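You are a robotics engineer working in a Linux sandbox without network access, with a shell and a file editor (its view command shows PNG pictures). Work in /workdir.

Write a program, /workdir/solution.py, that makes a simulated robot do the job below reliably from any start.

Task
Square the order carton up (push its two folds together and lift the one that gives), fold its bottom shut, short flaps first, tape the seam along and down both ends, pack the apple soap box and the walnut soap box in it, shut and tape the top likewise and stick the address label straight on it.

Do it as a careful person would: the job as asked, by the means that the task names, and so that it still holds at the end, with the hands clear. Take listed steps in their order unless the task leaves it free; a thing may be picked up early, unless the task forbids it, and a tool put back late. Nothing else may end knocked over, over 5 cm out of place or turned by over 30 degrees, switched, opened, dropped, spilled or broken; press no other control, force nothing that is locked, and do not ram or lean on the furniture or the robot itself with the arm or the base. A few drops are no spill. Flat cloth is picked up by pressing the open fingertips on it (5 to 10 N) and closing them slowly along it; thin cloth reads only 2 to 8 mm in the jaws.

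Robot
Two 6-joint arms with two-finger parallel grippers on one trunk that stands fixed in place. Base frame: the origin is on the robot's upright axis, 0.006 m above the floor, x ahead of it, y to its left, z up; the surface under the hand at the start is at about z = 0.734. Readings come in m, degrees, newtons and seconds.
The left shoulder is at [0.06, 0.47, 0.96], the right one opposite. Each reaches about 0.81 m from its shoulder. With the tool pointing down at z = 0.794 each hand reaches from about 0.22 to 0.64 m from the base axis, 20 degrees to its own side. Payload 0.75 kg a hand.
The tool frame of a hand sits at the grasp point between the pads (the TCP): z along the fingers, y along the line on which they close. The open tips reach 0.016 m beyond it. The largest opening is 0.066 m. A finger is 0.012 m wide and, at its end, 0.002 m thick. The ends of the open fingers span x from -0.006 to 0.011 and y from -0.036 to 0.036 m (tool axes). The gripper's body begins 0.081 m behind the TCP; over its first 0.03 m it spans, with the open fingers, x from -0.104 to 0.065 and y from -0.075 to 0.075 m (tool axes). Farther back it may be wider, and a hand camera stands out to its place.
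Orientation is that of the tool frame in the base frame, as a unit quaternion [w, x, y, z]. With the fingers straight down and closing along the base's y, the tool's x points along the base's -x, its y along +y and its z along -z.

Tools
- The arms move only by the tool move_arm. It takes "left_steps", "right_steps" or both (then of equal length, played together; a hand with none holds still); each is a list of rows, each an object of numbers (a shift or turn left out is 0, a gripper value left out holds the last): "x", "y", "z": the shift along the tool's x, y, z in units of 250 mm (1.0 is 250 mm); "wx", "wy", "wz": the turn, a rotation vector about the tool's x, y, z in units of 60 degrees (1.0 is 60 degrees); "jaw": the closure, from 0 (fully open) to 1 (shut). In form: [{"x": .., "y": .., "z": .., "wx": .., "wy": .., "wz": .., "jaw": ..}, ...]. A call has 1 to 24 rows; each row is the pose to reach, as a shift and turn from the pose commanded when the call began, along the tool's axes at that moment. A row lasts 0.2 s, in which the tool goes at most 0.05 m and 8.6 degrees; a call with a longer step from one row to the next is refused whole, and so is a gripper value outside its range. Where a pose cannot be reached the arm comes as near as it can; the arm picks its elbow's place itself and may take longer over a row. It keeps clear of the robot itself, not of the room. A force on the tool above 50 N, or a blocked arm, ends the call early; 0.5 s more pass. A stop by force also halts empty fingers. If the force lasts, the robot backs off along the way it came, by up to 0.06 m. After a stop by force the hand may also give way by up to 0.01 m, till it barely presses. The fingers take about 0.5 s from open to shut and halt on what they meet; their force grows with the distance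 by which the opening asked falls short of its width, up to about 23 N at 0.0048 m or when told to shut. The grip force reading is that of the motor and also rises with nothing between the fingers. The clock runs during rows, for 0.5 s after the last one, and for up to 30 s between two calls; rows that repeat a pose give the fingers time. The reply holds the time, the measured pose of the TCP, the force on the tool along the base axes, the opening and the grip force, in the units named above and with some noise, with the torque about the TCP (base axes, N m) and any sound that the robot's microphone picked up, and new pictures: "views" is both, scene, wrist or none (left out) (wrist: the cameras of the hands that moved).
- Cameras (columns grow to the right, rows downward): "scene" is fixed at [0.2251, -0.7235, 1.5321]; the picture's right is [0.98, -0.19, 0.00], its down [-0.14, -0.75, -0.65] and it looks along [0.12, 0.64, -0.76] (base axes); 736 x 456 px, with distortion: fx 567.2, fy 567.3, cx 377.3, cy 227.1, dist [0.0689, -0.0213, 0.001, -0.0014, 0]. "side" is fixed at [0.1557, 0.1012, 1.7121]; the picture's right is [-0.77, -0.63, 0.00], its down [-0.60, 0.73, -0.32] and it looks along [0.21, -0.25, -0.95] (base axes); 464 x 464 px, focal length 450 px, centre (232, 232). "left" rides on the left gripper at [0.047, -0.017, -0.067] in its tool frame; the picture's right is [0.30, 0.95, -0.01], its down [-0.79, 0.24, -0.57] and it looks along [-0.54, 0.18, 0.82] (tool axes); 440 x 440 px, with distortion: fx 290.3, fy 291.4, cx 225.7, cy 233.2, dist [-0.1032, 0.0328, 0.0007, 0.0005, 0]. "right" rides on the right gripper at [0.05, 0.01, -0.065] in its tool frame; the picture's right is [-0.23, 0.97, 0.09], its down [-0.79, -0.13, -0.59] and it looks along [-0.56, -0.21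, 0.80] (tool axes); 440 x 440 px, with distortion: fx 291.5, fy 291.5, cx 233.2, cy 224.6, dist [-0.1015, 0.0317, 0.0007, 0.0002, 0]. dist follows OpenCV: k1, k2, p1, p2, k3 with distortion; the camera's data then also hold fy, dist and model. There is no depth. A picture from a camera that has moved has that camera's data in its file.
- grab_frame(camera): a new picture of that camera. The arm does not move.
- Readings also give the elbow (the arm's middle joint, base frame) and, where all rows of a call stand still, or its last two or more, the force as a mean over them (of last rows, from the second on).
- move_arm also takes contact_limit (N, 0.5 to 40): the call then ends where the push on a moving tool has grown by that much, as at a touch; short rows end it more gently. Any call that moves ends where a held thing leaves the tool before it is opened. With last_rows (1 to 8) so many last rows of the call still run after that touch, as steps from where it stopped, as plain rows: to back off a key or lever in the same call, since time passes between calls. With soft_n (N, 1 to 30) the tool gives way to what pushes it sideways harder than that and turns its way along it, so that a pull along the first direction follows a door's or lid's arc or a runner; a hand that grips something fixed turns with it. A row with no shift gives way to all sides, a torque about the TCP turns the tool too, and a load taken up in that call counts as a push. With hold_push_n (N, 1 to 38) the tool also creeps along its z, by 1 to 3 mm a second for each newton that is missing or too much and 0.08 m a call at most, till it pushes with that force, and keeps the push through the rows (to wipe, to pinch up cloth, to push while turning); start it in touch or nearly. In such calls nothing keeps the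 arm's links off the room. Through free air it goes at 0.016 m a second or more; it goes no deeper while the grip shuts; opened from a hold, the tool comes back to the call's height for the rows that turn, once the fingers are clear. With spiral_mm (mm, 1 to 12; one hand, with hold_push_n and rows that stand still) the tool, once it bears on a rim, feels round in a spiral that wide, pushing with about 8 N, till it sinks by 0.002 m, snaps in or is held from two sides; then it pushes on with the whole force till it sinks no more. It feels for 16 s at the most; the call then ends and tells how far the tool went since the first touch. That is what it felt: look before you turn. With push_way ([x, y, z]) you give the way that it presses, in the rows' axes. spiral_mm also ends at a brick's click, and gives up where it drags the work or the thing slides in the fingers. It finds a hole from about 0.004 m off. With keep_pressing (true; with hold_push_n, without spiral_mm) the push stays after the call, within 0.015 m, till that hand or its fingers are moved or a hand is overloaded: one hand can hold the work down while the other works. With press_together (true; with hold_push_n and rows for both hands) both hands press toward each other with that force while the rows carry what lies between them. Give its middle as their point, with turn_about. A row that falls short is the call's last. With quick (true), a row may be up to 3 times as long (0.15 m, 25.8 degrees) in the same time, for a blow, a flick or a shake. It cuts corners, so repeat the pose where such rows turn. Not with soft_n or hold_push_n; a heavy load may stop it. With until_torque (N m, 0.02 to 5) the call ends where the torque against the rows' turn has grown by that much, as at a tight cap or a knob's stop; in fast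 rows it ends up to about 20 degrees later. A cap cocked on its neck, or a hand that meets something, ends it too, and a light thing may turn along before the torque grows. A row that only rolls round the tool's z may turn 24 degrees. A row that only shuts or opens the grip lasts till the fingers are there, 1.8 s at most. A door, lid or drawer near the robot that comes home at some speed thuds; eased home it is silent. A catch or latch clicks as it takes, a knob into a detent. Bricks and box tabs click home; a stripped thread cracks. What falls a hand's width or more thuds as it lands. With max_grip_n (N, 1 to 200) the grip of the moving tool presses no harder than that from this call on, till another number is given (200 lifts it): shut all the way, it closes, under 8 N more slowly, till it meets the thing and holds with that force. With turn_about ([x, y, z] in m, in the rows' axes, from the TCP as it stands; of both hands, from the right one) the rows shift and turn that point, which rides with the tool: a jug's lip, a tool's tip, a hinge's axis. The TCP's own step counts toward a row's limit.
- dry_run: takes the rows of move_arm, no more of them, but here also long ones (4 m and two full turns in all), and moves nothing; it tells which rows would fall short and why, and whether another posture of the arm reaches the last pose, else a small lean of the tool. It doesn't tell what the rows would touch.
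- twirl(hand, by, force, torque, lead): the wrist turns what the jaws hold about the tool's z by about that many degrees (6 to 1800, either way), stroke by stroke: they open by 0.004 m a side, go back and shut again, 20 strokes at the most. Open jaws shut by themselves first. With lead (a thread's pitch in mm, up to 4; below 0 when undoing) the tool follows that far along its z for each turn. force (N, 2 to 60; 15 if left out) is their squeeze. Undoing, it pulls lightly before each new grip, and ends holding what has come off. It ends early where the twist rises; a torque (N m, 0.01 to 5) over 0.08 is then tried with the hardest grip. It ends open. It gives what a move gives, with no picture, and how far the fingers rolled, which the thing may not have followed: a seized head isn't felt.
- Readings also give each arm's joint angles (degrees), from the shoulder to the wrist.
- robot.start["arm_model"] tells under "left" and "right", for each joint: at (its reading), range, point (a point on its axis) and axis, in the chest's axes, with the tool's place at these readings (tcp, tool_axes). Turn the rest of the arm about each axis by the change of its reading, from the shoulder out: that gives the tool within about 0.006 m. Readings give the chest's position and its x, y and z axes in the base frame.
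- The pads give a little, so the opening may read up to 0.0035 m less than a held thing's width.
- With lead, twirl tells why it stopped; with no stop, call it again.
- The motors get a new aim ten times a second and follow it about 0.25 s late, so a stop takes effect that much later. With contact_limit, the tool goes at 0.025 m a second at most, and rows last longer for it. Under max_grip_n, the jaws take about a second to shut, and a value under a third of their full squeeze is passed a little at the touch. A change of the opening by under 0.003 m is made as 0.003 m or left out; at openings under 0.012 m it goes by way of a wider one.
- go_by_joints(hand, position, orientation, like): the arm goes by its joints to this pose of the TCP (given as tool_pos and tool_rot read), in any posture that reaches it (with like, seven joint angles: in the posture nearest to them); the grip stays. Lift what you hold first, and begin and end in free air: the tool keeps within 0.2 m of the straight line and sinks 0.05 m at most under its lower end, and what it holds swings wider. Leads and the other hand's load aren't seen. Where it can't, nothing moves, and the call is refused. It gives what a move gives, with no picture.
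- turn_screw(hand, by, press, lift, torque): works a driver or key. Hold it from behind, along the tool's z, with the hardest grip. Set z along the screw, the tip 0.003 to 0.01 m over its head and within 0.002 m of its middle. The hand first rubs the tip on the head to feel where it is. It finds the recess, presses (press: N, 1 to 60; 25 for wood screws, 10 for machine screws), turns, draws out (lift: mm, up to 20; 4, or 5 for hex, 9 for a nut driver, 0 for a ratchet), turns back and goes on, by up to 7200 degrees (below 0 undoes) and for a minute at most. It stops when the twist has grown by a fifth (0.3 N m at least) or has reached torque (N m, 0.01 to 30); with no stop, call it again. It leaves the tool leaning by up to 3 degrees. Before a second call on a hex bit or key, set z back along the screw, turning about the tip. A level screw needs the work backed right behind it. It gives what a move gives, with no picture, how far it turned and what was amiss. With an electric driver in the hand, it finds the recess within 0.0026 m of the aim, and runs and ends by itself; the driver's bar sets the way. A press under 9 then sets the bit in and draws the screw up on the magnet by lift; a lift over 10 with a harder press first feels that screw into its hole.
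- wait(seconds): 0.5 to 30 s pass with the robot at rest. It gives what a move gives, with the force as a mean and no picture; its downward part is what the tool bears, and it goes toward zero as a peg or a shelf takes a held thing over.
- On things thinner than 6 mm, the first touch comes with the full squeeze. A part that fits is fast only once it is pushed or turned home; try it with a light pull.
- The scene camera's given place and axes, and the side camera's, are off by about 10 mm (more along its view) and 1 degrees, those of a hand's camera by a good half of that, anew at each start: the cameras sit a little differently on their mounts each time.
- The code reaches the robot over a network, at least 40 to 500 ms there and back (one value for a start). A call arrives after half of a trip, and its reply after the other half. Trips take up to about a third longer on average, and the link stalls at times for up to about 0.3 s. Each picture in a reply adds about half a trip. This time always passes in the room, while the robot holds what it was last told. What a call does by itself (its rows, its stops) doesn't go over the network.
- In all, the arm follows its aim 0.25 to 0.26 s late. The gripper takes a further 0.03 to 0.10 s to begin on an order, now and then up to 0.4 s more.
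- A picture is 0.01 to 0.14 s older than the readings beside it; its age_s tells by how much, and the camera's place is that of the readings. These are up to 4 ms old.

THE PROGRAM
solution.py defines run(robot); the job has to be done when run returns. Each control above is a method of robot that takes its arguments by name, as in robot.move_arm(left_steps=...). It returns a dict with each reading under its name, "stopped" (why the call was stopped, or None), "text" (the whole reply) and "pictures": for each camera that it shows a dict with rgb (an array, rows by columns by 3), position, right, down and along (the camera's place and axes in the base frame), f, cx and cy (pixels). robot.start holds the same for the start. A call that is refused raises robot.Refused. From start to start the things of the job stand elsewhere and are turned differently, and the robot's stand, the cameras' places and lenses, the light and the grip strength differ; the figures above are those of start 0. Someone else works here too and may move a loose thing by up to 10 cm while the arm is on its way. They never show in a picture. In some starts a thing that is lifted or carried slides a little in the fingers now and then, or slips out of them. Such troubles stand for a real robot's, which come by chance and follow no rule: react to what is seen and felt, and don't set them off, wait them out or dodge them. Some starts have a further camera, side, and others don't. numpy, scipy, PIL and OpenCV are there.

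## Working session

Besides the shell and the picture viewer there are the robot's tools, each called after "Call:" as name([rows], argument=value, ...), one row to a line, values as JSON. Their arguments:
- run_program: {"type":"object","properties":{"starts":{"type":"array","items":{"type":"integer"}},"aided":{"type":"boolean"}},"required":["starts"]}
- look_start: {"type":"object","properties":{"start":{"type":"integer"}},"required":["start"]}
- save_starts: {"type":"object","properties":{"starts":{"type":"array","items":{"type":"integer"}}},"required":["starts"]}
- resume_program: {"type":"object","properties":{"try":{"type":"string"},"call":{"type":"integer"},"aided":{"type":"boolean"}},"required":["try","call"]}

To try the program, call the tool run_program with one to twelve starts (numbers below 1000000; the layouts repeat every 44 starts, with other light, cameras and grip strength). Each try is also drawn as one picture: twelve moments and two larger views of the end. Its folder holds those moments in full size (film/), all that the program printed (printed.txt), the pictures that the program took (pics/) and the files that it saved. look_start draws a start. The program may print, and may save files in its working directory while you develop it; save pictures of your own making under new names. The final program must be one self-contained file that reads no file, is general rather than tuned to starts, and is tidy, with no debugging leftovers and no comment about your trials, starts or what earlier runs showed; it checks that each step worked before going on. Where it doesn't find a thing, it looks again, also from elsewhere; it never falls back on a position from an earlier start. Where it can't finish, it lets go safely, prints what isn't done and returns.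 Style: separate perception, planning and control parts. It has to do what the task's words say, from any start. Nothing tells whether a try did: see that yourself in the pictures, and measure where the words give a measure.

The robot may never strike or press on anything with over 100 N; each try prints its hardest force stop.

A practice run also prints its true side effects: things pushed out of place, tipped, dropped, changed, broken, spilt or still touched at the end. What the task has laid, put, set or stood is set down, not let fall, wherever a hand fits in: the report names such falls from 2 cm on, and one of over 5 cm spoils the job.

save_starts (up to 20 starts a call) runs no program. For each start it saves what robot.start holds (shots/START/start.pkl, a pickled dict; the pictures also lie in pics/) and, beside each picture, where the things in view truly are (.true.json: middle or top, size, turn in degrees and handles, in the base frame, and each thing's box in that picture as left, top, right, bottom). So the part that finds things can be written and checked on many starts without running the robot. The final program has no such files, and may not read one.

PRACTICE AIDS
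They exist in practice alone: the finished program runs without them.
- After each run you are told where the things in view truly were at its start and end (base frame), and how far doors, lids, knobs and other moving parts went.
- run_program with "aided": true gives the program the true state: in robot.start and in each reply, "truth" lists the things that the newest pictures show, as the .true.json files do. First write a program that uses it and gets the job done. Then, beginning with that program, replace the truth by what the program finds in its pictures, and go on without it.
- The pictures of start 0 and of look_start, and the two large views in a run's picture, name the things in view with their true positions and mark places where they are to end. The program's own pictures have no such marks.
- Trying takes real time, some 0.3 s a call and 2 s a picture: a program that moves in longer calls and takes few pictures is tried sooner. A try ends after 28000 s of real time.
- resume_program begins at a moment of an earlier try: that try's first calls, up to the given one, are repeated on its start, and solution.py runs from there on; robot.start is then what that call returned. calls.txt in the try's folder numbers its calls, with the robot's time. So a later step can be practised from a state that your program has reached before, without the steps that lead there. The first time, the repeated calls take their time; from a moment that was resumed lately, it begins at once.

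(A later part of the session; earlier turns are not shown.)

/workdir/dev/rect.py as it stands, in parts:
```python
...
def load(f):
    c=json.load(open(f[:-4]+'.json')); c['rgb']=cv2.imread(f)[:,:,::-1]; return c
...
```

```bash
cd /workdir && cat solution.py && ls dev runs
```

```text
import numpy as np, pickle, time, json
from scipy.spatial.transform import Rotation as Rot
np.set_printoptions(precision=4, suppress=True, linewidth=200)
UP=np.array([0,0,1.])
def unit(v):
    v=np.asarray(v,float); return v/np.linalg.norm(v)
def q2R(q): return Rot.from_quat([q[1],q[2],q[3],q[0]]).as_matrix()
def R2q(R):
    q=Rot.from_matrix(R).as_quat(); return [float(q[3]),float(q[0]),float(q[1]),float(q[2])]
def frame(z,y):
    z=unit(z); y=np.asarray(y,float); y=unit(y-z*(y@z)); return np.column_stack([np.cross(y,z),y,z])
def rot(axis,deg): return Rot.from_rotvec(unit(axis)*np.radians(deg)).as_matrix()
class Ctl:
    def __init__(s,robot):
        s.r=robot; s.last=robot.start; s.log=[]
        s.cmd={h:s.pose(h) for h in('left','right')}
        s.show=['order carton']; s.T={}; s.note(robot.start)
        if s.last['clock']>0:
            import glob
            E=[json.loads(l) for f in glob.glob('/workdir/runs/*/cmd.txt') for l in open(f)]
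            k=s.key(); E=[(np.abs(np.array(e['k'])-k).max(),i,e) for i,e in enumerate(E)]
            if E and min(E)[0]<.002: s.cmd={h:(np.array(v[0]),np.array(v[1])) for h,v in min(E)[2]['c'].items()}
            else: print('NO CMD RECORD')
    def key(s): return [s.last['clock']*.002,*s.last['left_tool_pos'],*s.last['right_tool_pos']]
    def rec(s):
        with open('cmd.txt','a') as f: f.write(json.dumps(dict(k=[float(x) for x in s.key()],c={h:[v[0].tolist(),v[1].tolist()] for h,v in s.cmd.items()}))+'\n')
    def note(s,r):
        s.seen=set()
        for t in r.get('truth') or []:
            n=t['name'].replace('order carton ',''); s.T[n]=t; s.seen.add(n)
    def pose(s,h): return np.array(s.last[h+'_tool_pos']),q2R(s.last[h+'_tool_rot'])
    def rep(s,hs,tag=''):
        for h in hs:
            pm,Rm=s.pose(h); p,R=s.cmd[h]
            print(tag,h[0],'at',pm.round(3),'err',((pm-p)*1e3).round(0),np.degrees(Rot.from_matrix(Rm@R.T).as_rotvec()).round(1),'F',s.last[h+'_wrist_force'],'gap',s.last[h+'_finger_gap'],'t',s.last['clock'],s.last['stopped'] or '',[ (k,v) for k,v in s.last.items() if 'sound' in k or 'heard' in k] or '')
    def joints(s,h,p,R,flip=None):
        kw={} if flip is None else dict(like=[float(x) for x in np.insert(np.degrees(ik(h,p,R,flip)),2,0)])
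        s.last=s.r.go_by_joints(hand=h,position=[float(x) for x in p],orientation=R2q(R),**kw); s.cmd[h]=(np.array(p,float),R); s.rep([h],'J'); s.rec()
    def move(s,left=None,right=None,jaw={},step=0.04,turn=8,quiet=False,**kw):
        W={h:(w if isinstance(w,list) else [w]) for h,w in(('left',left),('right',right)) if w is not None}
        path={h:[] for h in W}; cur=dict(s.cmd)
        for i in range(max(len(w) for w in W.values())):
            tg={h:w[min(i,len(w)-1)] for h,w in W.items()}
            tg={h:(np.array(p,float),cur[h][1] if R is None else R) for h,(p,R) in tg.items()}
            rv={h:Rot.from_matrix(cur[h][1].T@tg[h][1]).as_rotvec() for h in W}
            n=int(max(max(1,np.ceil(np.linalg.norm(tg[h][0]-cur[h][0])/step),np.ceil(np.degrees(np.linalg.norm(rv[h]))/turn)) for h in W))
            for h in W:
                p0,R0=cur[h]; path[h]+=[(p0+(tg[h][0]-p0)*k/n,R0@Rot.from_rotvec(rv[h]*k/n).as_matrix()) for k in range(1,n+1)]; cur[h]=tg[h]
        N=len(next(iter(path.values())))
        for h in W:
            q0=np.radians(np.delete(s.last[h+'_joint angles'],2))
            for k,(p,R) in enumerate(path[h]):
                qs=[ik(h,p,R,f) for f in(False,True)]
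                if qs[0] is None: raise RuntimeError(f'{h} out of reach at {k}/{N} {p}')
                q=min((q0+(q-q0+np.pi)%(2*np.pi)-np.pi for q in qs),key=lambda q:abs(q-q0).sum())
                if (q<LIM[:,0]).any() or (q>LIM[:,1]).any(): raise RuntimeError(f'{h} joint limit at {k}/{N} {p} {np.degrees(q)}')
                q0=q
        for i in range(0,N,24):
            a={}
            for h in W:
                p0,A=s.cmd[h]; rows=[]
                for q,Q in path[h][i:i+24]:
                    d=A.T@(q-p0)/.25; w=np.degrees(Rot.from_matrix(A.T@Q).as_rotvec())/60
                    row=dict(zip(('x','y','z','wx','wy','wz'),map(float,[*d,*w])))
                    if h in jaw: row['jaw']=float(jaw[h])
                    rows.append(row)
                a[h+'_steps']=rows; s.cmd[h]=(q,Q)
            s.last=s.r.move_arm(**a,**kw)
            for l in s.last['text'].split('\n'):
                if l and not l.startswith(('clock','left_','right_','chest','left joints','right joints')): print('TEXT',l[:200])
            if s.last['stopped']:
                for h in W: s.cmd[h]=s.pose(h)
                break
        s.rec()
        if not quiet or s.last['stopped']: s.rep(W)
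        return s.last
    def grip(s,h,j,n=3,**kw): return s.move(**{h:[s.cmd[h]]*n},jaw={h:j},**kw)
    def look(s,*cams):
        seen=set()
        for c in cams:
            r=s.r.grab_frame(camera=c); s.note(r); seen|=s.seen
            s.log.append(dict(cam=c,pic={k:v for k,v in r['pictures'][c].items() if k!='rgb'},truth=r.get('truth'),read={k:v for k,v in s.last.items() if k not in('pictures','text','truth')},cmd=dict(s.cmd)))
        s.seen=seen; s.save()
    def angles(s,tag=''):
        print('  >>',tag,' '.join(''.join(w[0] for w in n.replace('back','K').split())+'=%g'%s.T[n]['now'] for n in sorted(s.seen) if abs(s.T[n].get('now',0))>1),
              *[(n[:12],s.T[n]['centre'],s.T[n].get('yaw'),s.T[n].get('tilt',s.T[n].get('axis'))) for n in s.show if n in s.seen])
    def save(s): pickle.dump(s.log,open('log.pkl','wb'))
SIDE={'left':-1,'right':1}
LIM=np.radians([[-175,175],[-104,70],[2,178],[-175,175],[-105,126],[-175,175]])
def Rz(a): c,s=np.cos(a),np.sin(a); return np.array([[c,-s,0],[s,c,0],[0,0,1.]])
def Ry(a): c,s=np.cos(a),np.sin(a); return np.array([[c,0,s],[0,1.,0],[-s,0,c]])
def fk(h,q):
    s=SIDE[h]; S=np.array([.06,-.47*s,.96]); A=Rz(s*q[0]); e=S+A@Ry(q[1])@[.06,0,.3]; B=A@Ry(q[1]+q[2]); w=e+.3*B[:,2]
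    R=B@Rz(s*q[3])@Ry(q[4])@Rz(s*q[5]); return w+.2*R[:,2],R
def ik(h,p,R,flip=False):
    s=SIDE[h]; d=p-.2*R[:,2]-[.06,-.47*s,.96]; a=np.arctan2(d[1],d[0]); r=np.hypot(d[0],d[1]); L=np.hypot(r,d[2]); U=np.hypot(.06,.3)
    ce=(L*L-U*U-.09)/(2*U*.3)
    if abs(ce)>1: return None
    el=np.arccos(ce); up=np.arctan2(r,d[2])-np.arctan2(.3*np.sin(el),U+.3*ce); q1=up-np.arctan2(.06,.3); q2=up+el-q1
    M=(Rz(a)@Ry(q1+q2)).T@R; g=-1 if flip else 1
    return np.array([s*a,q1,q2,s*np.arctan2(g*M[1,2],g*M[0,2]),g*np.arccos(np.clip(M[2,2],-1,1)),s*np.arctan2(g*M[2,1],-g*M[2,0])])
from scipy.optimize import least_squares
def gunpose(g,G0):
    o=np.array(g['centre']); hd=np.array(g['handles'][0])-o
    def res(w):
        G=Rot.from_rotvec(w).as_matrix()@G0
        return [*((G@[-.094,-.0175,0]-hd)*1e3),np.degrees(np.arccos(G[2,2]))-g['tilt'],((np.degrees(np.arctan2(G[1,0],G[0,0]))-g['yaw']+180)%360-180)*np.hypot(*G[:2,0]),*(w*.1)]
    s=least_squares(res,np.full(3,.01)); G=Rot.from_rotvec(s.x).as_matrix()@G0
    if s.cost>3: print('gunpose poor',s.fun)
    return o+G@[.141,-.05,0],G
G_IN_TOOL=np.diag([-1.,1,-1])
def inhand(c,tag=''):
    p,R=c.pose('right'); P,G=gunpose(c.T['red tape gun'],R@G_IN_TOOL); rp,rR=G.T@(p-P),G.T@R
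    print('  G',tag,'roller',P.round(3),'elev %.0f'%np.degrees(np.arctan2(-G[2,0],G[2,1])),'w',G[:,2].round(2),'tcp in gun',(rp*1e3).round(0),'rot',np.degrees(Rot.from_matrix(rR@G_IN_TOOL).as_rotvec()).round(0),'' if 'red tape gun' in c.seen else 'STALE')
    return rp,rR
def lean(h,p,tilt,y):
    d=unit((np.array(p)-[.06,-.47*SIDE[h],0])*[1,1,0]); return frame(d*np.tan(np.radians(tilt))-UP,y)
def tip(p,R): return np.array(p)-.0135*R[:,2],R
def jac(h,q):
    p,R=fk(h,q); J=np.zeros((6,6))
    for i in range(6):
        d=np.zeros(6); d[i]=1e-6; p1,R1=fk(h,q+d); J[:3,i]=(p1-p)/1e-6; J[3:,i]=Rot.from_matrix(R1@R.T).as_rotvec()/1e-6
    return J
KJ=np.array([68,220,200,30,50,6.])
def push(h,pose,F,hidden=.0005):
    p,R=pose; J=jac(h,ik(h,p,R)); d=J@(J[:3].T@F/KJ); return p+d[:3]+hidden*np.array(F),Rot.from_rotvec(d[3:]).as_matrix()@R
def fold(c,names,side,F,Rs,stops,r=.062,back=True,jaw=0):
    H={h:np.array(c.T[n]['pivot']) for h,n in names.items()}; mid=(H['left']+H['right'])/2; N={h:unit(mid-H[h]) for h in H}
    H={h:H[h]+np.cross(N[h],UP)*side for h in H}
    def at(h,a,F):
        a=np.radians(a); return push(h,tip(H[h]+r*(N[h]*np.sin(a)+UP*np.cos(a)),Rs[h]),F*(N[h]*np.cos(a)-UP*np.sin(a)))
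    c.move(**{h:[tip(H[h]-N[h]*.04+UP*z,Rs[h]) for z in(.115,.06)] for h in H},jaw={'left':jaw,'right':jaw},step=.03,quiet=True)
    a0=-10
    for a1 in stops:
        c.move(**{h:[at(h,a,F*np.clip((a+10)/30,0,1)) for a in range(a0,a1+1,5)] for h in H},quiet=a1<60); a0=a1+5; c.look('left','right','scene'); c.angles(a1)
    if back: c.move(**{h:[at(h,a,0) for a in(90,60,40)]+[tip(H[h]+N[h]*.03+UP*.115,Rs[h])] for h in H},step=.015,quiet=True); c.look('left','right','scene'); c.angles()
def bend(c,h,name,stops,sg=1,r=.045):
    f=c.T[name]; H=np.array(f['pivot']); mid=(np.array(c.T['left wall']['centre'])+c.T['right wall']['centre'])/2
    n=unit(np.cross(f['axis'],UP)); n*=np.sign(n@(mid-H)); ax=np.cross(UP,n); a0=int(f['now'])
    def at(a,r=r): A=rot(ax,a); return H+A@(UP*r-n*.002),A@frame(-UP,sg*n)
    c.move(**{h:[at(a0,.12),at(a0)]},jaw={h:.3},step=.02,quiet=True); c.grip(h,1,quiet=True); c.look(h,'scene'); c.angles('pinched')
    for a1 in stops:
        c.move(**{h:[at(a) for a in np.linspace(a0,a1,6)[1:]]}); a0=a1; c.look(h,'scene'); c.angles(a1)
    c.grip(h,.3,quiet=True); c.move(**{h:at(a0,.125)},step=.02,quiet=True); c.look(h,'scene'); c.angles('free')
def run(robot):
    c=Ctl(robot); zt=.737; c.show=[]; c.look('left','right','scene')
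    c.move(left=([.25,.2,1.08],None),quiet=True)
    bend(c,'right','right bottom flap',(20,40,55,25))
    c.move(right=(c.cmd['right'][0]+[.04,-.07,.02],frame(-UP,[0,1,0])),quiet=True)
    d=np.array(c.T['left wall']['centre'])-c.T['right wall']['centre']; s=unit(d); t=np.cross(s,UP)
    fold(c,dict(left='left bottom flap',right='right bottom flap'),.0,8,dict(left=frame(-s*.35-UP,t),right=frame(s*.35-UP,t)),(20,45,70,95))
dev:
base0.py
base1.py
kfit.py
m.sh
mock.py
mont.py
rect.py
u.py

runs:
003_start5
004_start3
005_start3
006_start3
007_start3
008_start3
009_start3
010_start3
011_start3
012_start3
013_start3
014_start3
015_start3
016_start5
017_start5
018_start5
019_start5
020_start5
021_start3
022_start3
023_start3
024_start3
025_start3
026_start3
027_start3
```

Call:
resume_program(try="026_start3", call=137, aided=true)

```text
start 3: the program ran to its end; ended at 202 s after 46 calls; force stops 2, the hardest at 58 N; side effects: none; picture: runs/028_start3/film.png
truly, at the start (base frame, m): order carton middle [0.403, -0.085, 0.739], turned -82.0 degrees; apple soap box middle [0.366, 0.352, 0.752], turned -157.0 degrees; order carton inside top [0.359, -0.091, 0.816], turned -82.0 degrees; walnut soap box middle [0.364, 0.217, 0.752], turned 119.0 degrees; address label middle [0.533, 0.14, 0.813], turned -75.0 degrees; order carton left bottom flap middle [0.314, -0.062, 0.746], turned to 0.0 degrees (shut 90.0, open 0.0); order carton left wall middle [0.398, -0.05, 0.746], turned to 2.0 degrees (shut 90.0, open 0.0); order carton front bottom flap middle [0.316, -0.098, 0.739], turned to 0.0 degrees (shut 90.0, open 0.0); order carton left top flap middle [0.482, -0.038, 0.746], turned to 0.0 degrees (shut 90.0, open 0.0); order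 carton front top flap middle [0.491, -0.072, 0.739], turned to 0.0 degrees (shut 90.0, open 0.0); order carton back bottom flap middle [0.337, -0.246, 0.748], turned to 0.0 degrees (shut 90.0, open 0.0); order carton back wall middle [0.425, -0.233, 0.748], turned to 178.0 degrees (shut 90.0, open 0.0); label feeder middle [0.558, 0.146, 0.775], turned -75.0 degrees; order carton right bottom flap middle [0.346, -0.28, 0.742], turned to -0.0 degrees (shut 90.0, open 0.0); order carton right wall middle [0.43, -0.268, 0.742], turned to 2.0 degrees (shut 90.0, open 0.0); order carton back top flap middle [0.513, -0.22, 0.748], turned to 0.0 degrees (shut 90.0, open 0.0)
truly, at the end (base frame, m): order carton middle [0.262, -0.203, 0.864], turned -40.0 degrees; apple soap box middle [0.366, 0.352, 0.752], turned -157.0 degrees; order carton inside top [0.311, -0.144, 0.909], turned -40.0 degrees; walnut soap box middle [0.364, 0.233, 0.752], turned 117.0 degrees; address label middle [0.533, 0.14, 0.813], turned -75.0 degrees; order carton right bottom flap middle [0.411, -0.229, 0.945], turned to 27.0 degrees (shut 90.0, open 0.0); order carton back bottom flap middle [0.411, -0.132, 0.95], turned to -21.2 degrees (shut 90.0, open 0.0); order carton left bottom flap middle [0.247, -0.103, 0.949], turned to 2.6 degrees (shut 90.0, open 0.0); order carton front bottom flap middle [0.261, -0.204, 0.953], turned to -1.4 degrees (shut 90.0, open 0.0); order carton right wall middle [0.418, -0.245, 0.864], turned to 61.9 degrees (shut 90.0, open 0.0); order carton back wall middle [0.403, -0.143, 0.864], turned to 118.1 degrees (shut 90.0, open 0.0); order carton left wall middle [0.247, -0.101, 0.864], turned to 61.9 degrees (shut 90.0, open 0.0); order carton right top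 flap middle [0.418, -0.245, 0.779], turned to -0.1 degrees (shut 90.0, open 0.0); order carton back top flap middle [0.402, -0.143, 0.775], turned to 0.6 degrees (shut 90.0, open 0.0); order carton left top flap middle [0.247, -0.101, 0.779], turned to -0.0 degrees (shut 90.0, open 0.0); order carton front top flap middle [0.262, -0.203, 0.775], turned to 1.2 degrees (shut 90.0, open 0.0)
truly, parts that move: order carton left bottom flap turns from 90 (shut) to 0 (open) degrees: 0 at the start, 0 to 11.3 on the way, 2.6 at the end; order carton left wall turns from 90 (shut) to 0 (open) degrees: 2 at the start, 2 to 84.5 on the way, 61.9 at the end; order carton front bottom flap turns from 90 (shut) to 0 (open) degrees: 0 at the start, -3.6 to 1.4 on the way, -1.4 at the end; order carton left top flap turns from 90 (shut) to 0 (open) degrees: 0 at the start, 0 to 0 on the way, -0 at the end; order carton front top flap turns from 90 (shut) to 0 (open) degrees: 0 at the start, -1.6 to 1.2 on the way, 1.2 at the end; order carton back bottom flap turns from 90 (shut) to 0 (open) degrees: 0 at the start, -36.2 to 0.1 on the way, -21.2 at the end; order carton back wall turns from 90 (shut) to 0 (open) degrees: 178 at the start, 95.5 to 178 on the way, 118.1 at the end; order carton right bottom flap turns from 90 (shut) to 0 (open) degrees: -0 at the start, -2.2 to 51.5 on the way, 27 at the end
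0.0025 t 176.4  
  >> 20 Kbf=-1.9 Kw=107.1 fbf=1.4 lw=72.9 rbf=14.5 rw=72.9
 r at [ 0.391 -0.217  0.952] err [-0.  1.  5.] [ 0.3 -1.6 -0.2] F [-3.9, -1.6, 13.3] gap 0.0025 t 178.3  
  >> 40 Kbf=-4.6 Kw=100.5 fbf=1.4 lw=79.5 rbf=35.2 rw=79.5
 r at [ 0.389 -0.206  0.946] err [-1.  3.  7.] [ 1.4 -3.  -1. ] F [-5.1, -3.7, 13.9] gap 0.0025 t 180.1  
  >> 55 Kbf=-2.8 Kw=95.5 fbf=1.4 lw=84.5 rbf=49.6 rw=84.5
 r at [ 0.395 -0.229  0.955] err [ 2. -2.  2.] [-0.9 -0.5 -0.3] F [3.0, 4.4, 14.5] gap 0.0025 t 181.9  
  >> 25 Kbf=-1.5 Ktf=1.1 Kw=95.5 fbf=1.4 lw=84.5 rbf=24.3 rw=84.5
  >> free Kbf=-1.5 Ktf=1.1 Kw=95.5 fbf=1.4 lw=84.5 rbf=23.2 rw=84.5
  >> 20 Kbf=-10.7 Kw=106.2 lbf=10.1 lw=73.8 rbf=39.7 rw=73.8
  >> 45 Kbf=-32.2 Ktf=-2.2 Kw=120.1 fbf=-3.6 lbf=11.3 lw=59.9 rbf=51.5 rw=59.9
TEXT stops so far: 1, the hardest at 54 N
TEXT stopped in row 5 (right hand): the force on the tool passed its limit at 54 N (the readings are from after the stop); the commanded pose is now the measured one
 l at [ 0.347 -0.067  0.933] err [0. 0. 0.] [0. 0. 0.] F [2.9, -3.0, 2.9] gap 0.0657 t 195.7 stopped in row 5 (right hand): the force on the tool passed its limit at 54 N (the readings are from after the stop); the commanded pose is now the measured one 
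 r at [ 0.398 -0.216  0.964] err [0. 0. 0.] [0. 0. 0.] F [-3.1, -5.7, 5.6] gap 0.066 t 195.7 stopped in row 5 (right hand): the force on the tool passed its limit at 54 N (the readings are from after the stop); the commanded pose is now the measured one 
  >> 70 Kbf=-33.1 Ktf=1.9 Kw=120.8 fbf=-1.5 ftf=-1.6 lbf=6.7 lw=59.2 rbf=50.8 rw=59.2
TEXT stops so far: 2, the hardest at 58 N
TEXT stopped in row 4 (right hand): the force on the tool passed its limit at 58 N (the readings are from after the stop); the commanded pose is now the measured one
 l at [ 0.352 -0.069  0.927] err [0. 0. 0.] [0. 0. 0.] F [4.7, -5.2, 7.7] gap 0.0657 t 197.4 stopped in row 4 (right hand): the force on the tool passed its limit at 58 N (the readings are from after the stop); the commanded pose is now the measured one 
 r at [ 0.406 -0.216  0.965] err [0. 0. 0.] [0. 0. 0.] F [-1.7, -4.5, 6.4] gap 0.066 t 197.4 stopped in row 4 (right hand): the force on the tool passed its limit at 58 N (the readings are from after the stop); the commanded pose is now the measured one 
  >> 95 Kbf=-34.6 Ktf=4.5 Kw=122 fbf=-1.4 ftf=-1.6 lbf=5.3 lw=58 rbf=50.1 rw=58
TEXT stops so far: 2, the hardest at 58 N
  >>  Kbf=-21.2 Kw=118.1 fbf=-1.4 ftf=1.2 lbf=2.6 lw=61.9 rbf=27 rw=61.9
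```

View /workdir/start0/pics/000_scene.png

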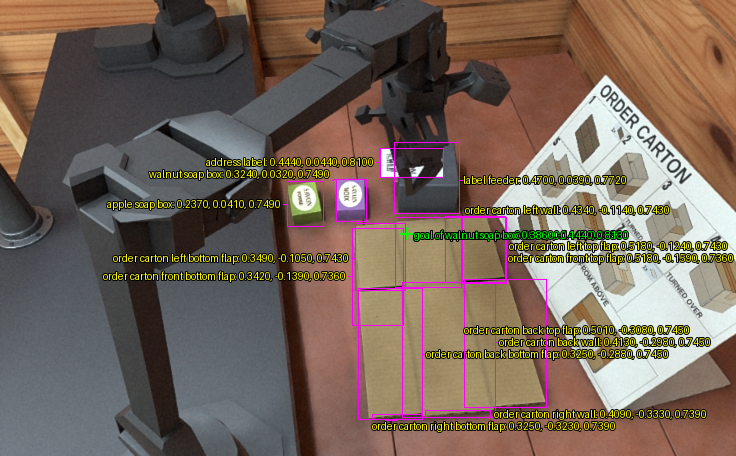

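```bash
cd /workdir && cat dev/m.sh && cat dev/mont.py && ls runs/028_start3/pics | grep png | tr '\n' ' ' && head -c 1500 runs/028_start3/printed.txt
```

```text
#!/bin/bash
# m.sh cam cols scale [first n]: montage of the last run's pictures
R=${RUN:-$(ls -d runs/* | tail -1)}
ls $R/pics/*.png | grep -E "$1" | grep -v /000_ | tail -n +${4:-1} | head -${5:-100} | sed "s/\$/$CROP/" | xargs python3 dev/mont.py m $2 $3
import sys,glob
from PIL import Image, ImageDraw
# mont.py out cols scale files...
out,cols,sc=sys.argv[1],int(sys.argv[2]),float(sys.argv[3]); fs=sys.argv[4:]
ims=[]
for f in fs:
    crop=None
    if '@' in f: f,c=f.split('@'); crop=tuple(map(int,c.split(',')))
    im=Image.open(f).convert('RGB')
    if crop: im=im.crop(crop)
    im=im.resize((int(im.width*sc),int(im.height*sc)),Image.LANCZOS); ImageDraw.Draw(im).text((3,3),'/'.join(f.split('/')[-3::2]),fill=(0,255,255)); ims.append(im)
w=max(i.width for i in ims);h=max(i.height for i in ims)
W=Image.new('RGB',(w*min(cols,len(ims)),h*((len(ims)+cols-1)//cols)))
for k,i in enumerate(ims): W.paste(i,(w*(k%cols),h*(k//cols)))
W.save('/workdir/pics/'+out+'.png')
173_left.png 174_right.png 175_scene.png 179_right.png 180_scene.png 182_right.png 183_scene.png 185_right.png 186_scene.png 188_right.png 189_scene.png 191_right.png 192_scene.png 195_right.png 196_scene.png 200_left.png 201_right.png 202_scene.png 204_left.png 205_right.png 206_scene.png 208_left.png 209_right.png 210_scene.png 212_left.png 213_right.png 214_scene.png 216_left.png 217_right.png 218_scene.png   >> pinched Ktf=1.4 Kw=107.1 fbf=1.4 ftf=-1.4 lw=72.9 rbf=-2.2 rw=72.9
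 r at [ 0.394 -0.232  0.956] err [ 0. -2.  2.] [ 0.5 -0.8 -0.6] F [-3.7, -3.4, 7.1] gap 0.0025 t 176.4  
  >> 20 Kbf=-1.9 Kw=107.1 fbf=1.4 lw=72.9 rbf=14.5 rw=72.9
 r at [ 0.391 -0.217  0.952] err [-0.  1.  5.] [ 0.3 -1.6 -0.2] F [-3.9, -1.6, 13.3] gap 0.0025 t 178.3  
  >> 40 Kbf=-4.6 Kw=100.5 fbf=1.4 lw=79.5 rbf=35.2 rw=79.5
 r at [ 0.389 -0.206  0.946] err [-1.  3.  7.] [ 1.4 -3.  -1. ] F [-5.1, -3.7, 13.9] gap 0.0025 t 180.1  
  >> 55 Kbf=-2.8 Kw=95.5 fbf=1.4 lw=84.5 rbf=49.6 rw=84.5
 r at [ 0.395 -0.229  0.955] err [ 2. -2.  2.] [-0.9 -0.5 -0.3] F [3.0, 4.4, 14.5] gap 0.0025 t 181.9  
  >> 25 Kbf=-1.5 Ktf=1.1 Kw=95.5 fbf=1.4 lw=84.5 rbf=24.3 rw=84.5
  >> free Kbf=-1.5 Ktf=1.1 Kw=95.5 fbf=1.4 lw=84.5 rbf=23.2 rw=84.5
  >> 20 Kbf=-10.7 Kw=106.2 lbf=10.1 lw=73.8 rbf=39.7 rw=73.8
  >> 45 Kbf=-32.2 Ktf=-2.2 Kw=120.1 fbf=-3.6 lbf=11.3 lw=59.9 rbf=51.5 rw=59.9
TEXT stops so far: 1, the hardest at 54 N
TEXT stopped in row 5 (right hand): the force on the tool passed its limit at 54 N (the readings are from after the stop); the commanded pose is now the measured one
 l at [ 0.347 -0.067  0.933] err [0. 0. 0.] [0. 0. 0.] F [2.9, -3.0, 2.9] gap 0.0657 t 195.7 stopped in row 5 (right hand): the force on the tool passed its limit at 54 N (the readings are from after the stop); the commanded pose is now the measured one 
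 r at [ 0.398 -0.216  0.964] err [0. 0. 0.] [0. 0. 0.] F [-3.1, -5.7, 5.6] gap 0.066 t 195.7 s
```

View /workdir/runs/028_start3/film.png

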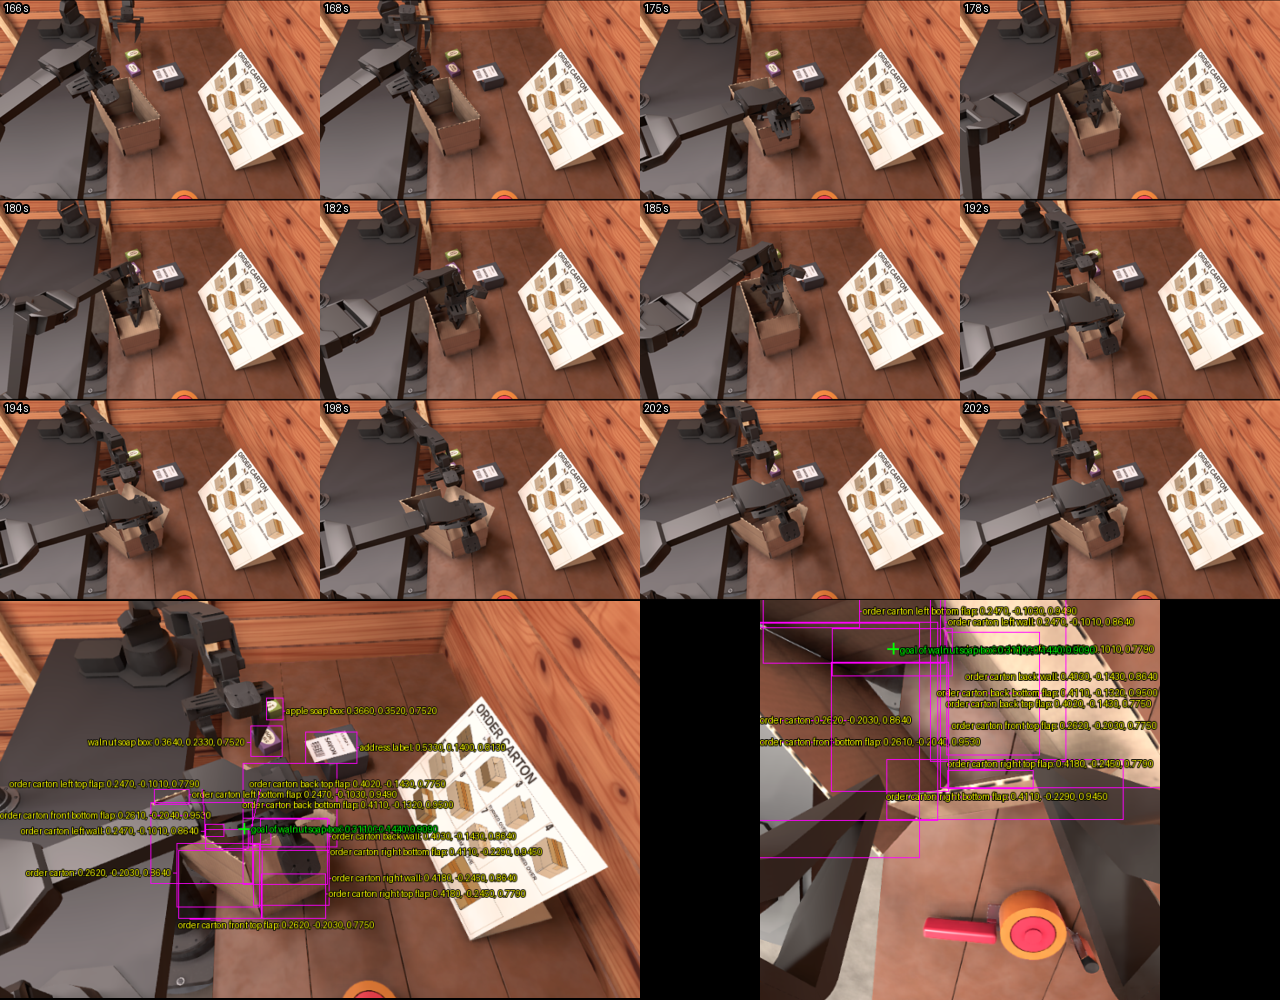

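```bash
cd /workdir && R=runs/028_start3/pics; python3 dev/mont.py m 3 1.1 $R/196_scene.png@100,0,540,440 $R/195_right.png $R/188_right.png $R/202_scene.png@100,0,540,440 $R/200_left.png $R/201_right.png; python3 - <<'E'
import pickle,numpy as np
L=pickle.load(open('/workdir/runs/028_start3/log.pkl','rb'))
for i in (13,14,15,16,17):
    l=L[i]; print(i,l['cam'],l['read']['clock'],l['read']['left_tool_pos'],l['read']['right_tool_pos'],l['cmd']['left'][0].round(3),l['cmd']['right'][0].round(3),l['read']['left_wrist_force'],l['read']['right_wrist_force'])
    if l['cam']=='scene':
      for t in l['truth']:
        if 'bottom' in t['name'] or t['name']=='order carton': print('   ',{k:v for k,v in t.items() if k in('name','centre','pivot','axis','now','yaw','size')})
E
```

```text
13 right 184.9 [0.2487, 0.2009, 1.0749] [0.3863, -0.1953, 1.017] [0.25 0.2  1.08] [ 0.386 -0.194  1.025] [2.4, -4.2, 2.4] [-5.1, -7.1, -2.7]
14 scene 184.9 [0.2487, 0.2009, 1.0749] [0.3863, -0.1953, 1.017] [0.25 0.2  1.08] [ 0.386 -0.194  1.025] [2.4, -4.2, 2.4] [-5.1, -7.1, -2.7]
    {'name': 'order carton', 'centre': [0.286, -0.156, 0.864], 'size': [0.22, 0.101, 0.004], 'yaw': -72.0}
    {'name': 'order carton right bottom flap', 'centre': [0.393, -0.231, 0.946], 'axis': [-0.97, -0.22, 0.0], 'pivot': [0.396, -0.245, 0.911], 'now': 23.2}
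    {'name': 'order carton back bottom flap', 'centre': [0.437, -0.121, 0.953], 'axis': [0.31, -0.95, 0.0], 'pivot': [0.436, -0.122, 0.915], 'now': -1.5}
    {'name': 'order carton front bottom flap', 'centre': [0.287, -0.156, 0.953], 'axis': [-0.31, 0.95, 0.0], 'pivot': [0.286, -0.156, 0.915], 'now': 1.4}
    {'name': 'order carton left bottom flap', 'centre': [0.326, -0.033, 0.949], 'axis': [0.97, 0.22, 0.0], 'pivot': [0.326, -0.033, 0.911], 'now': 0.0}
15 left 191.4 [0.3334, -0.052, 0.971] [0.3876, -0.2287, 0.9729] [ 0.328 -0.06   0.978] [ 0.376 -0.205  0.98 ] [-7.0, 18.6, 1.4] [-2.9, -11.6, 1.2]
16 right 191.4 [0.3334, -0.052, 0.971] [0.3876, -0.2287, 0.9729] [ 0.328 -0.06   0.978] [ 0.376 -0.205  0.98 ] [-7.0, 18.6, 1.4] [-2.9, -11.6, 1.2]
17 scene 191.4 [0.3334, -0.052, 0.971] [0.3876, -0.2287, 0.9729] [ 0.328 -0.06   0.978] [ 0.376 -0.205  0.98 ] [-7.0, 18.6, 1.4] [-2.9, -11.6, 1.2]
    {'name': 'order carton', 'centre': [0.273, -0.183, 0.864], 'size': [0.22, 0.101, 0.004], 'yaw': -56.0}
    {'name': 'order carton right bottom flap', 'centre': [0.4, -0.23, 0.94], 'axis': [-0.95, -0.3, 0.0], 'pivot': [0.407, -0.253, 0.911], 'now': 39.7}
    {'name': 'order carton left bottom flap', 'centre': [0.286, -0.073, 0.948], 'axis': [0.95, 0.3, 0.0], 'pivot': [0.284, -0.066, 0.911], 'now': 10.1}
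    {'name': 'order carton back bottom flap', 'centre': [0.425, -0.132, 0.952], 'axis': [0.56, -0.83, 0.0], 'pivot': [0.419, -0.136, 0.915], 'now': -10.7}
    {'name': 'order carton front bottom flap', 'centre': [0.272, -0.183, 0.953], 'axis': [-0.56, 0.83, 0.0], 'pivot': [0.273, -0.183, 0.915], 'now': -0.3}
```

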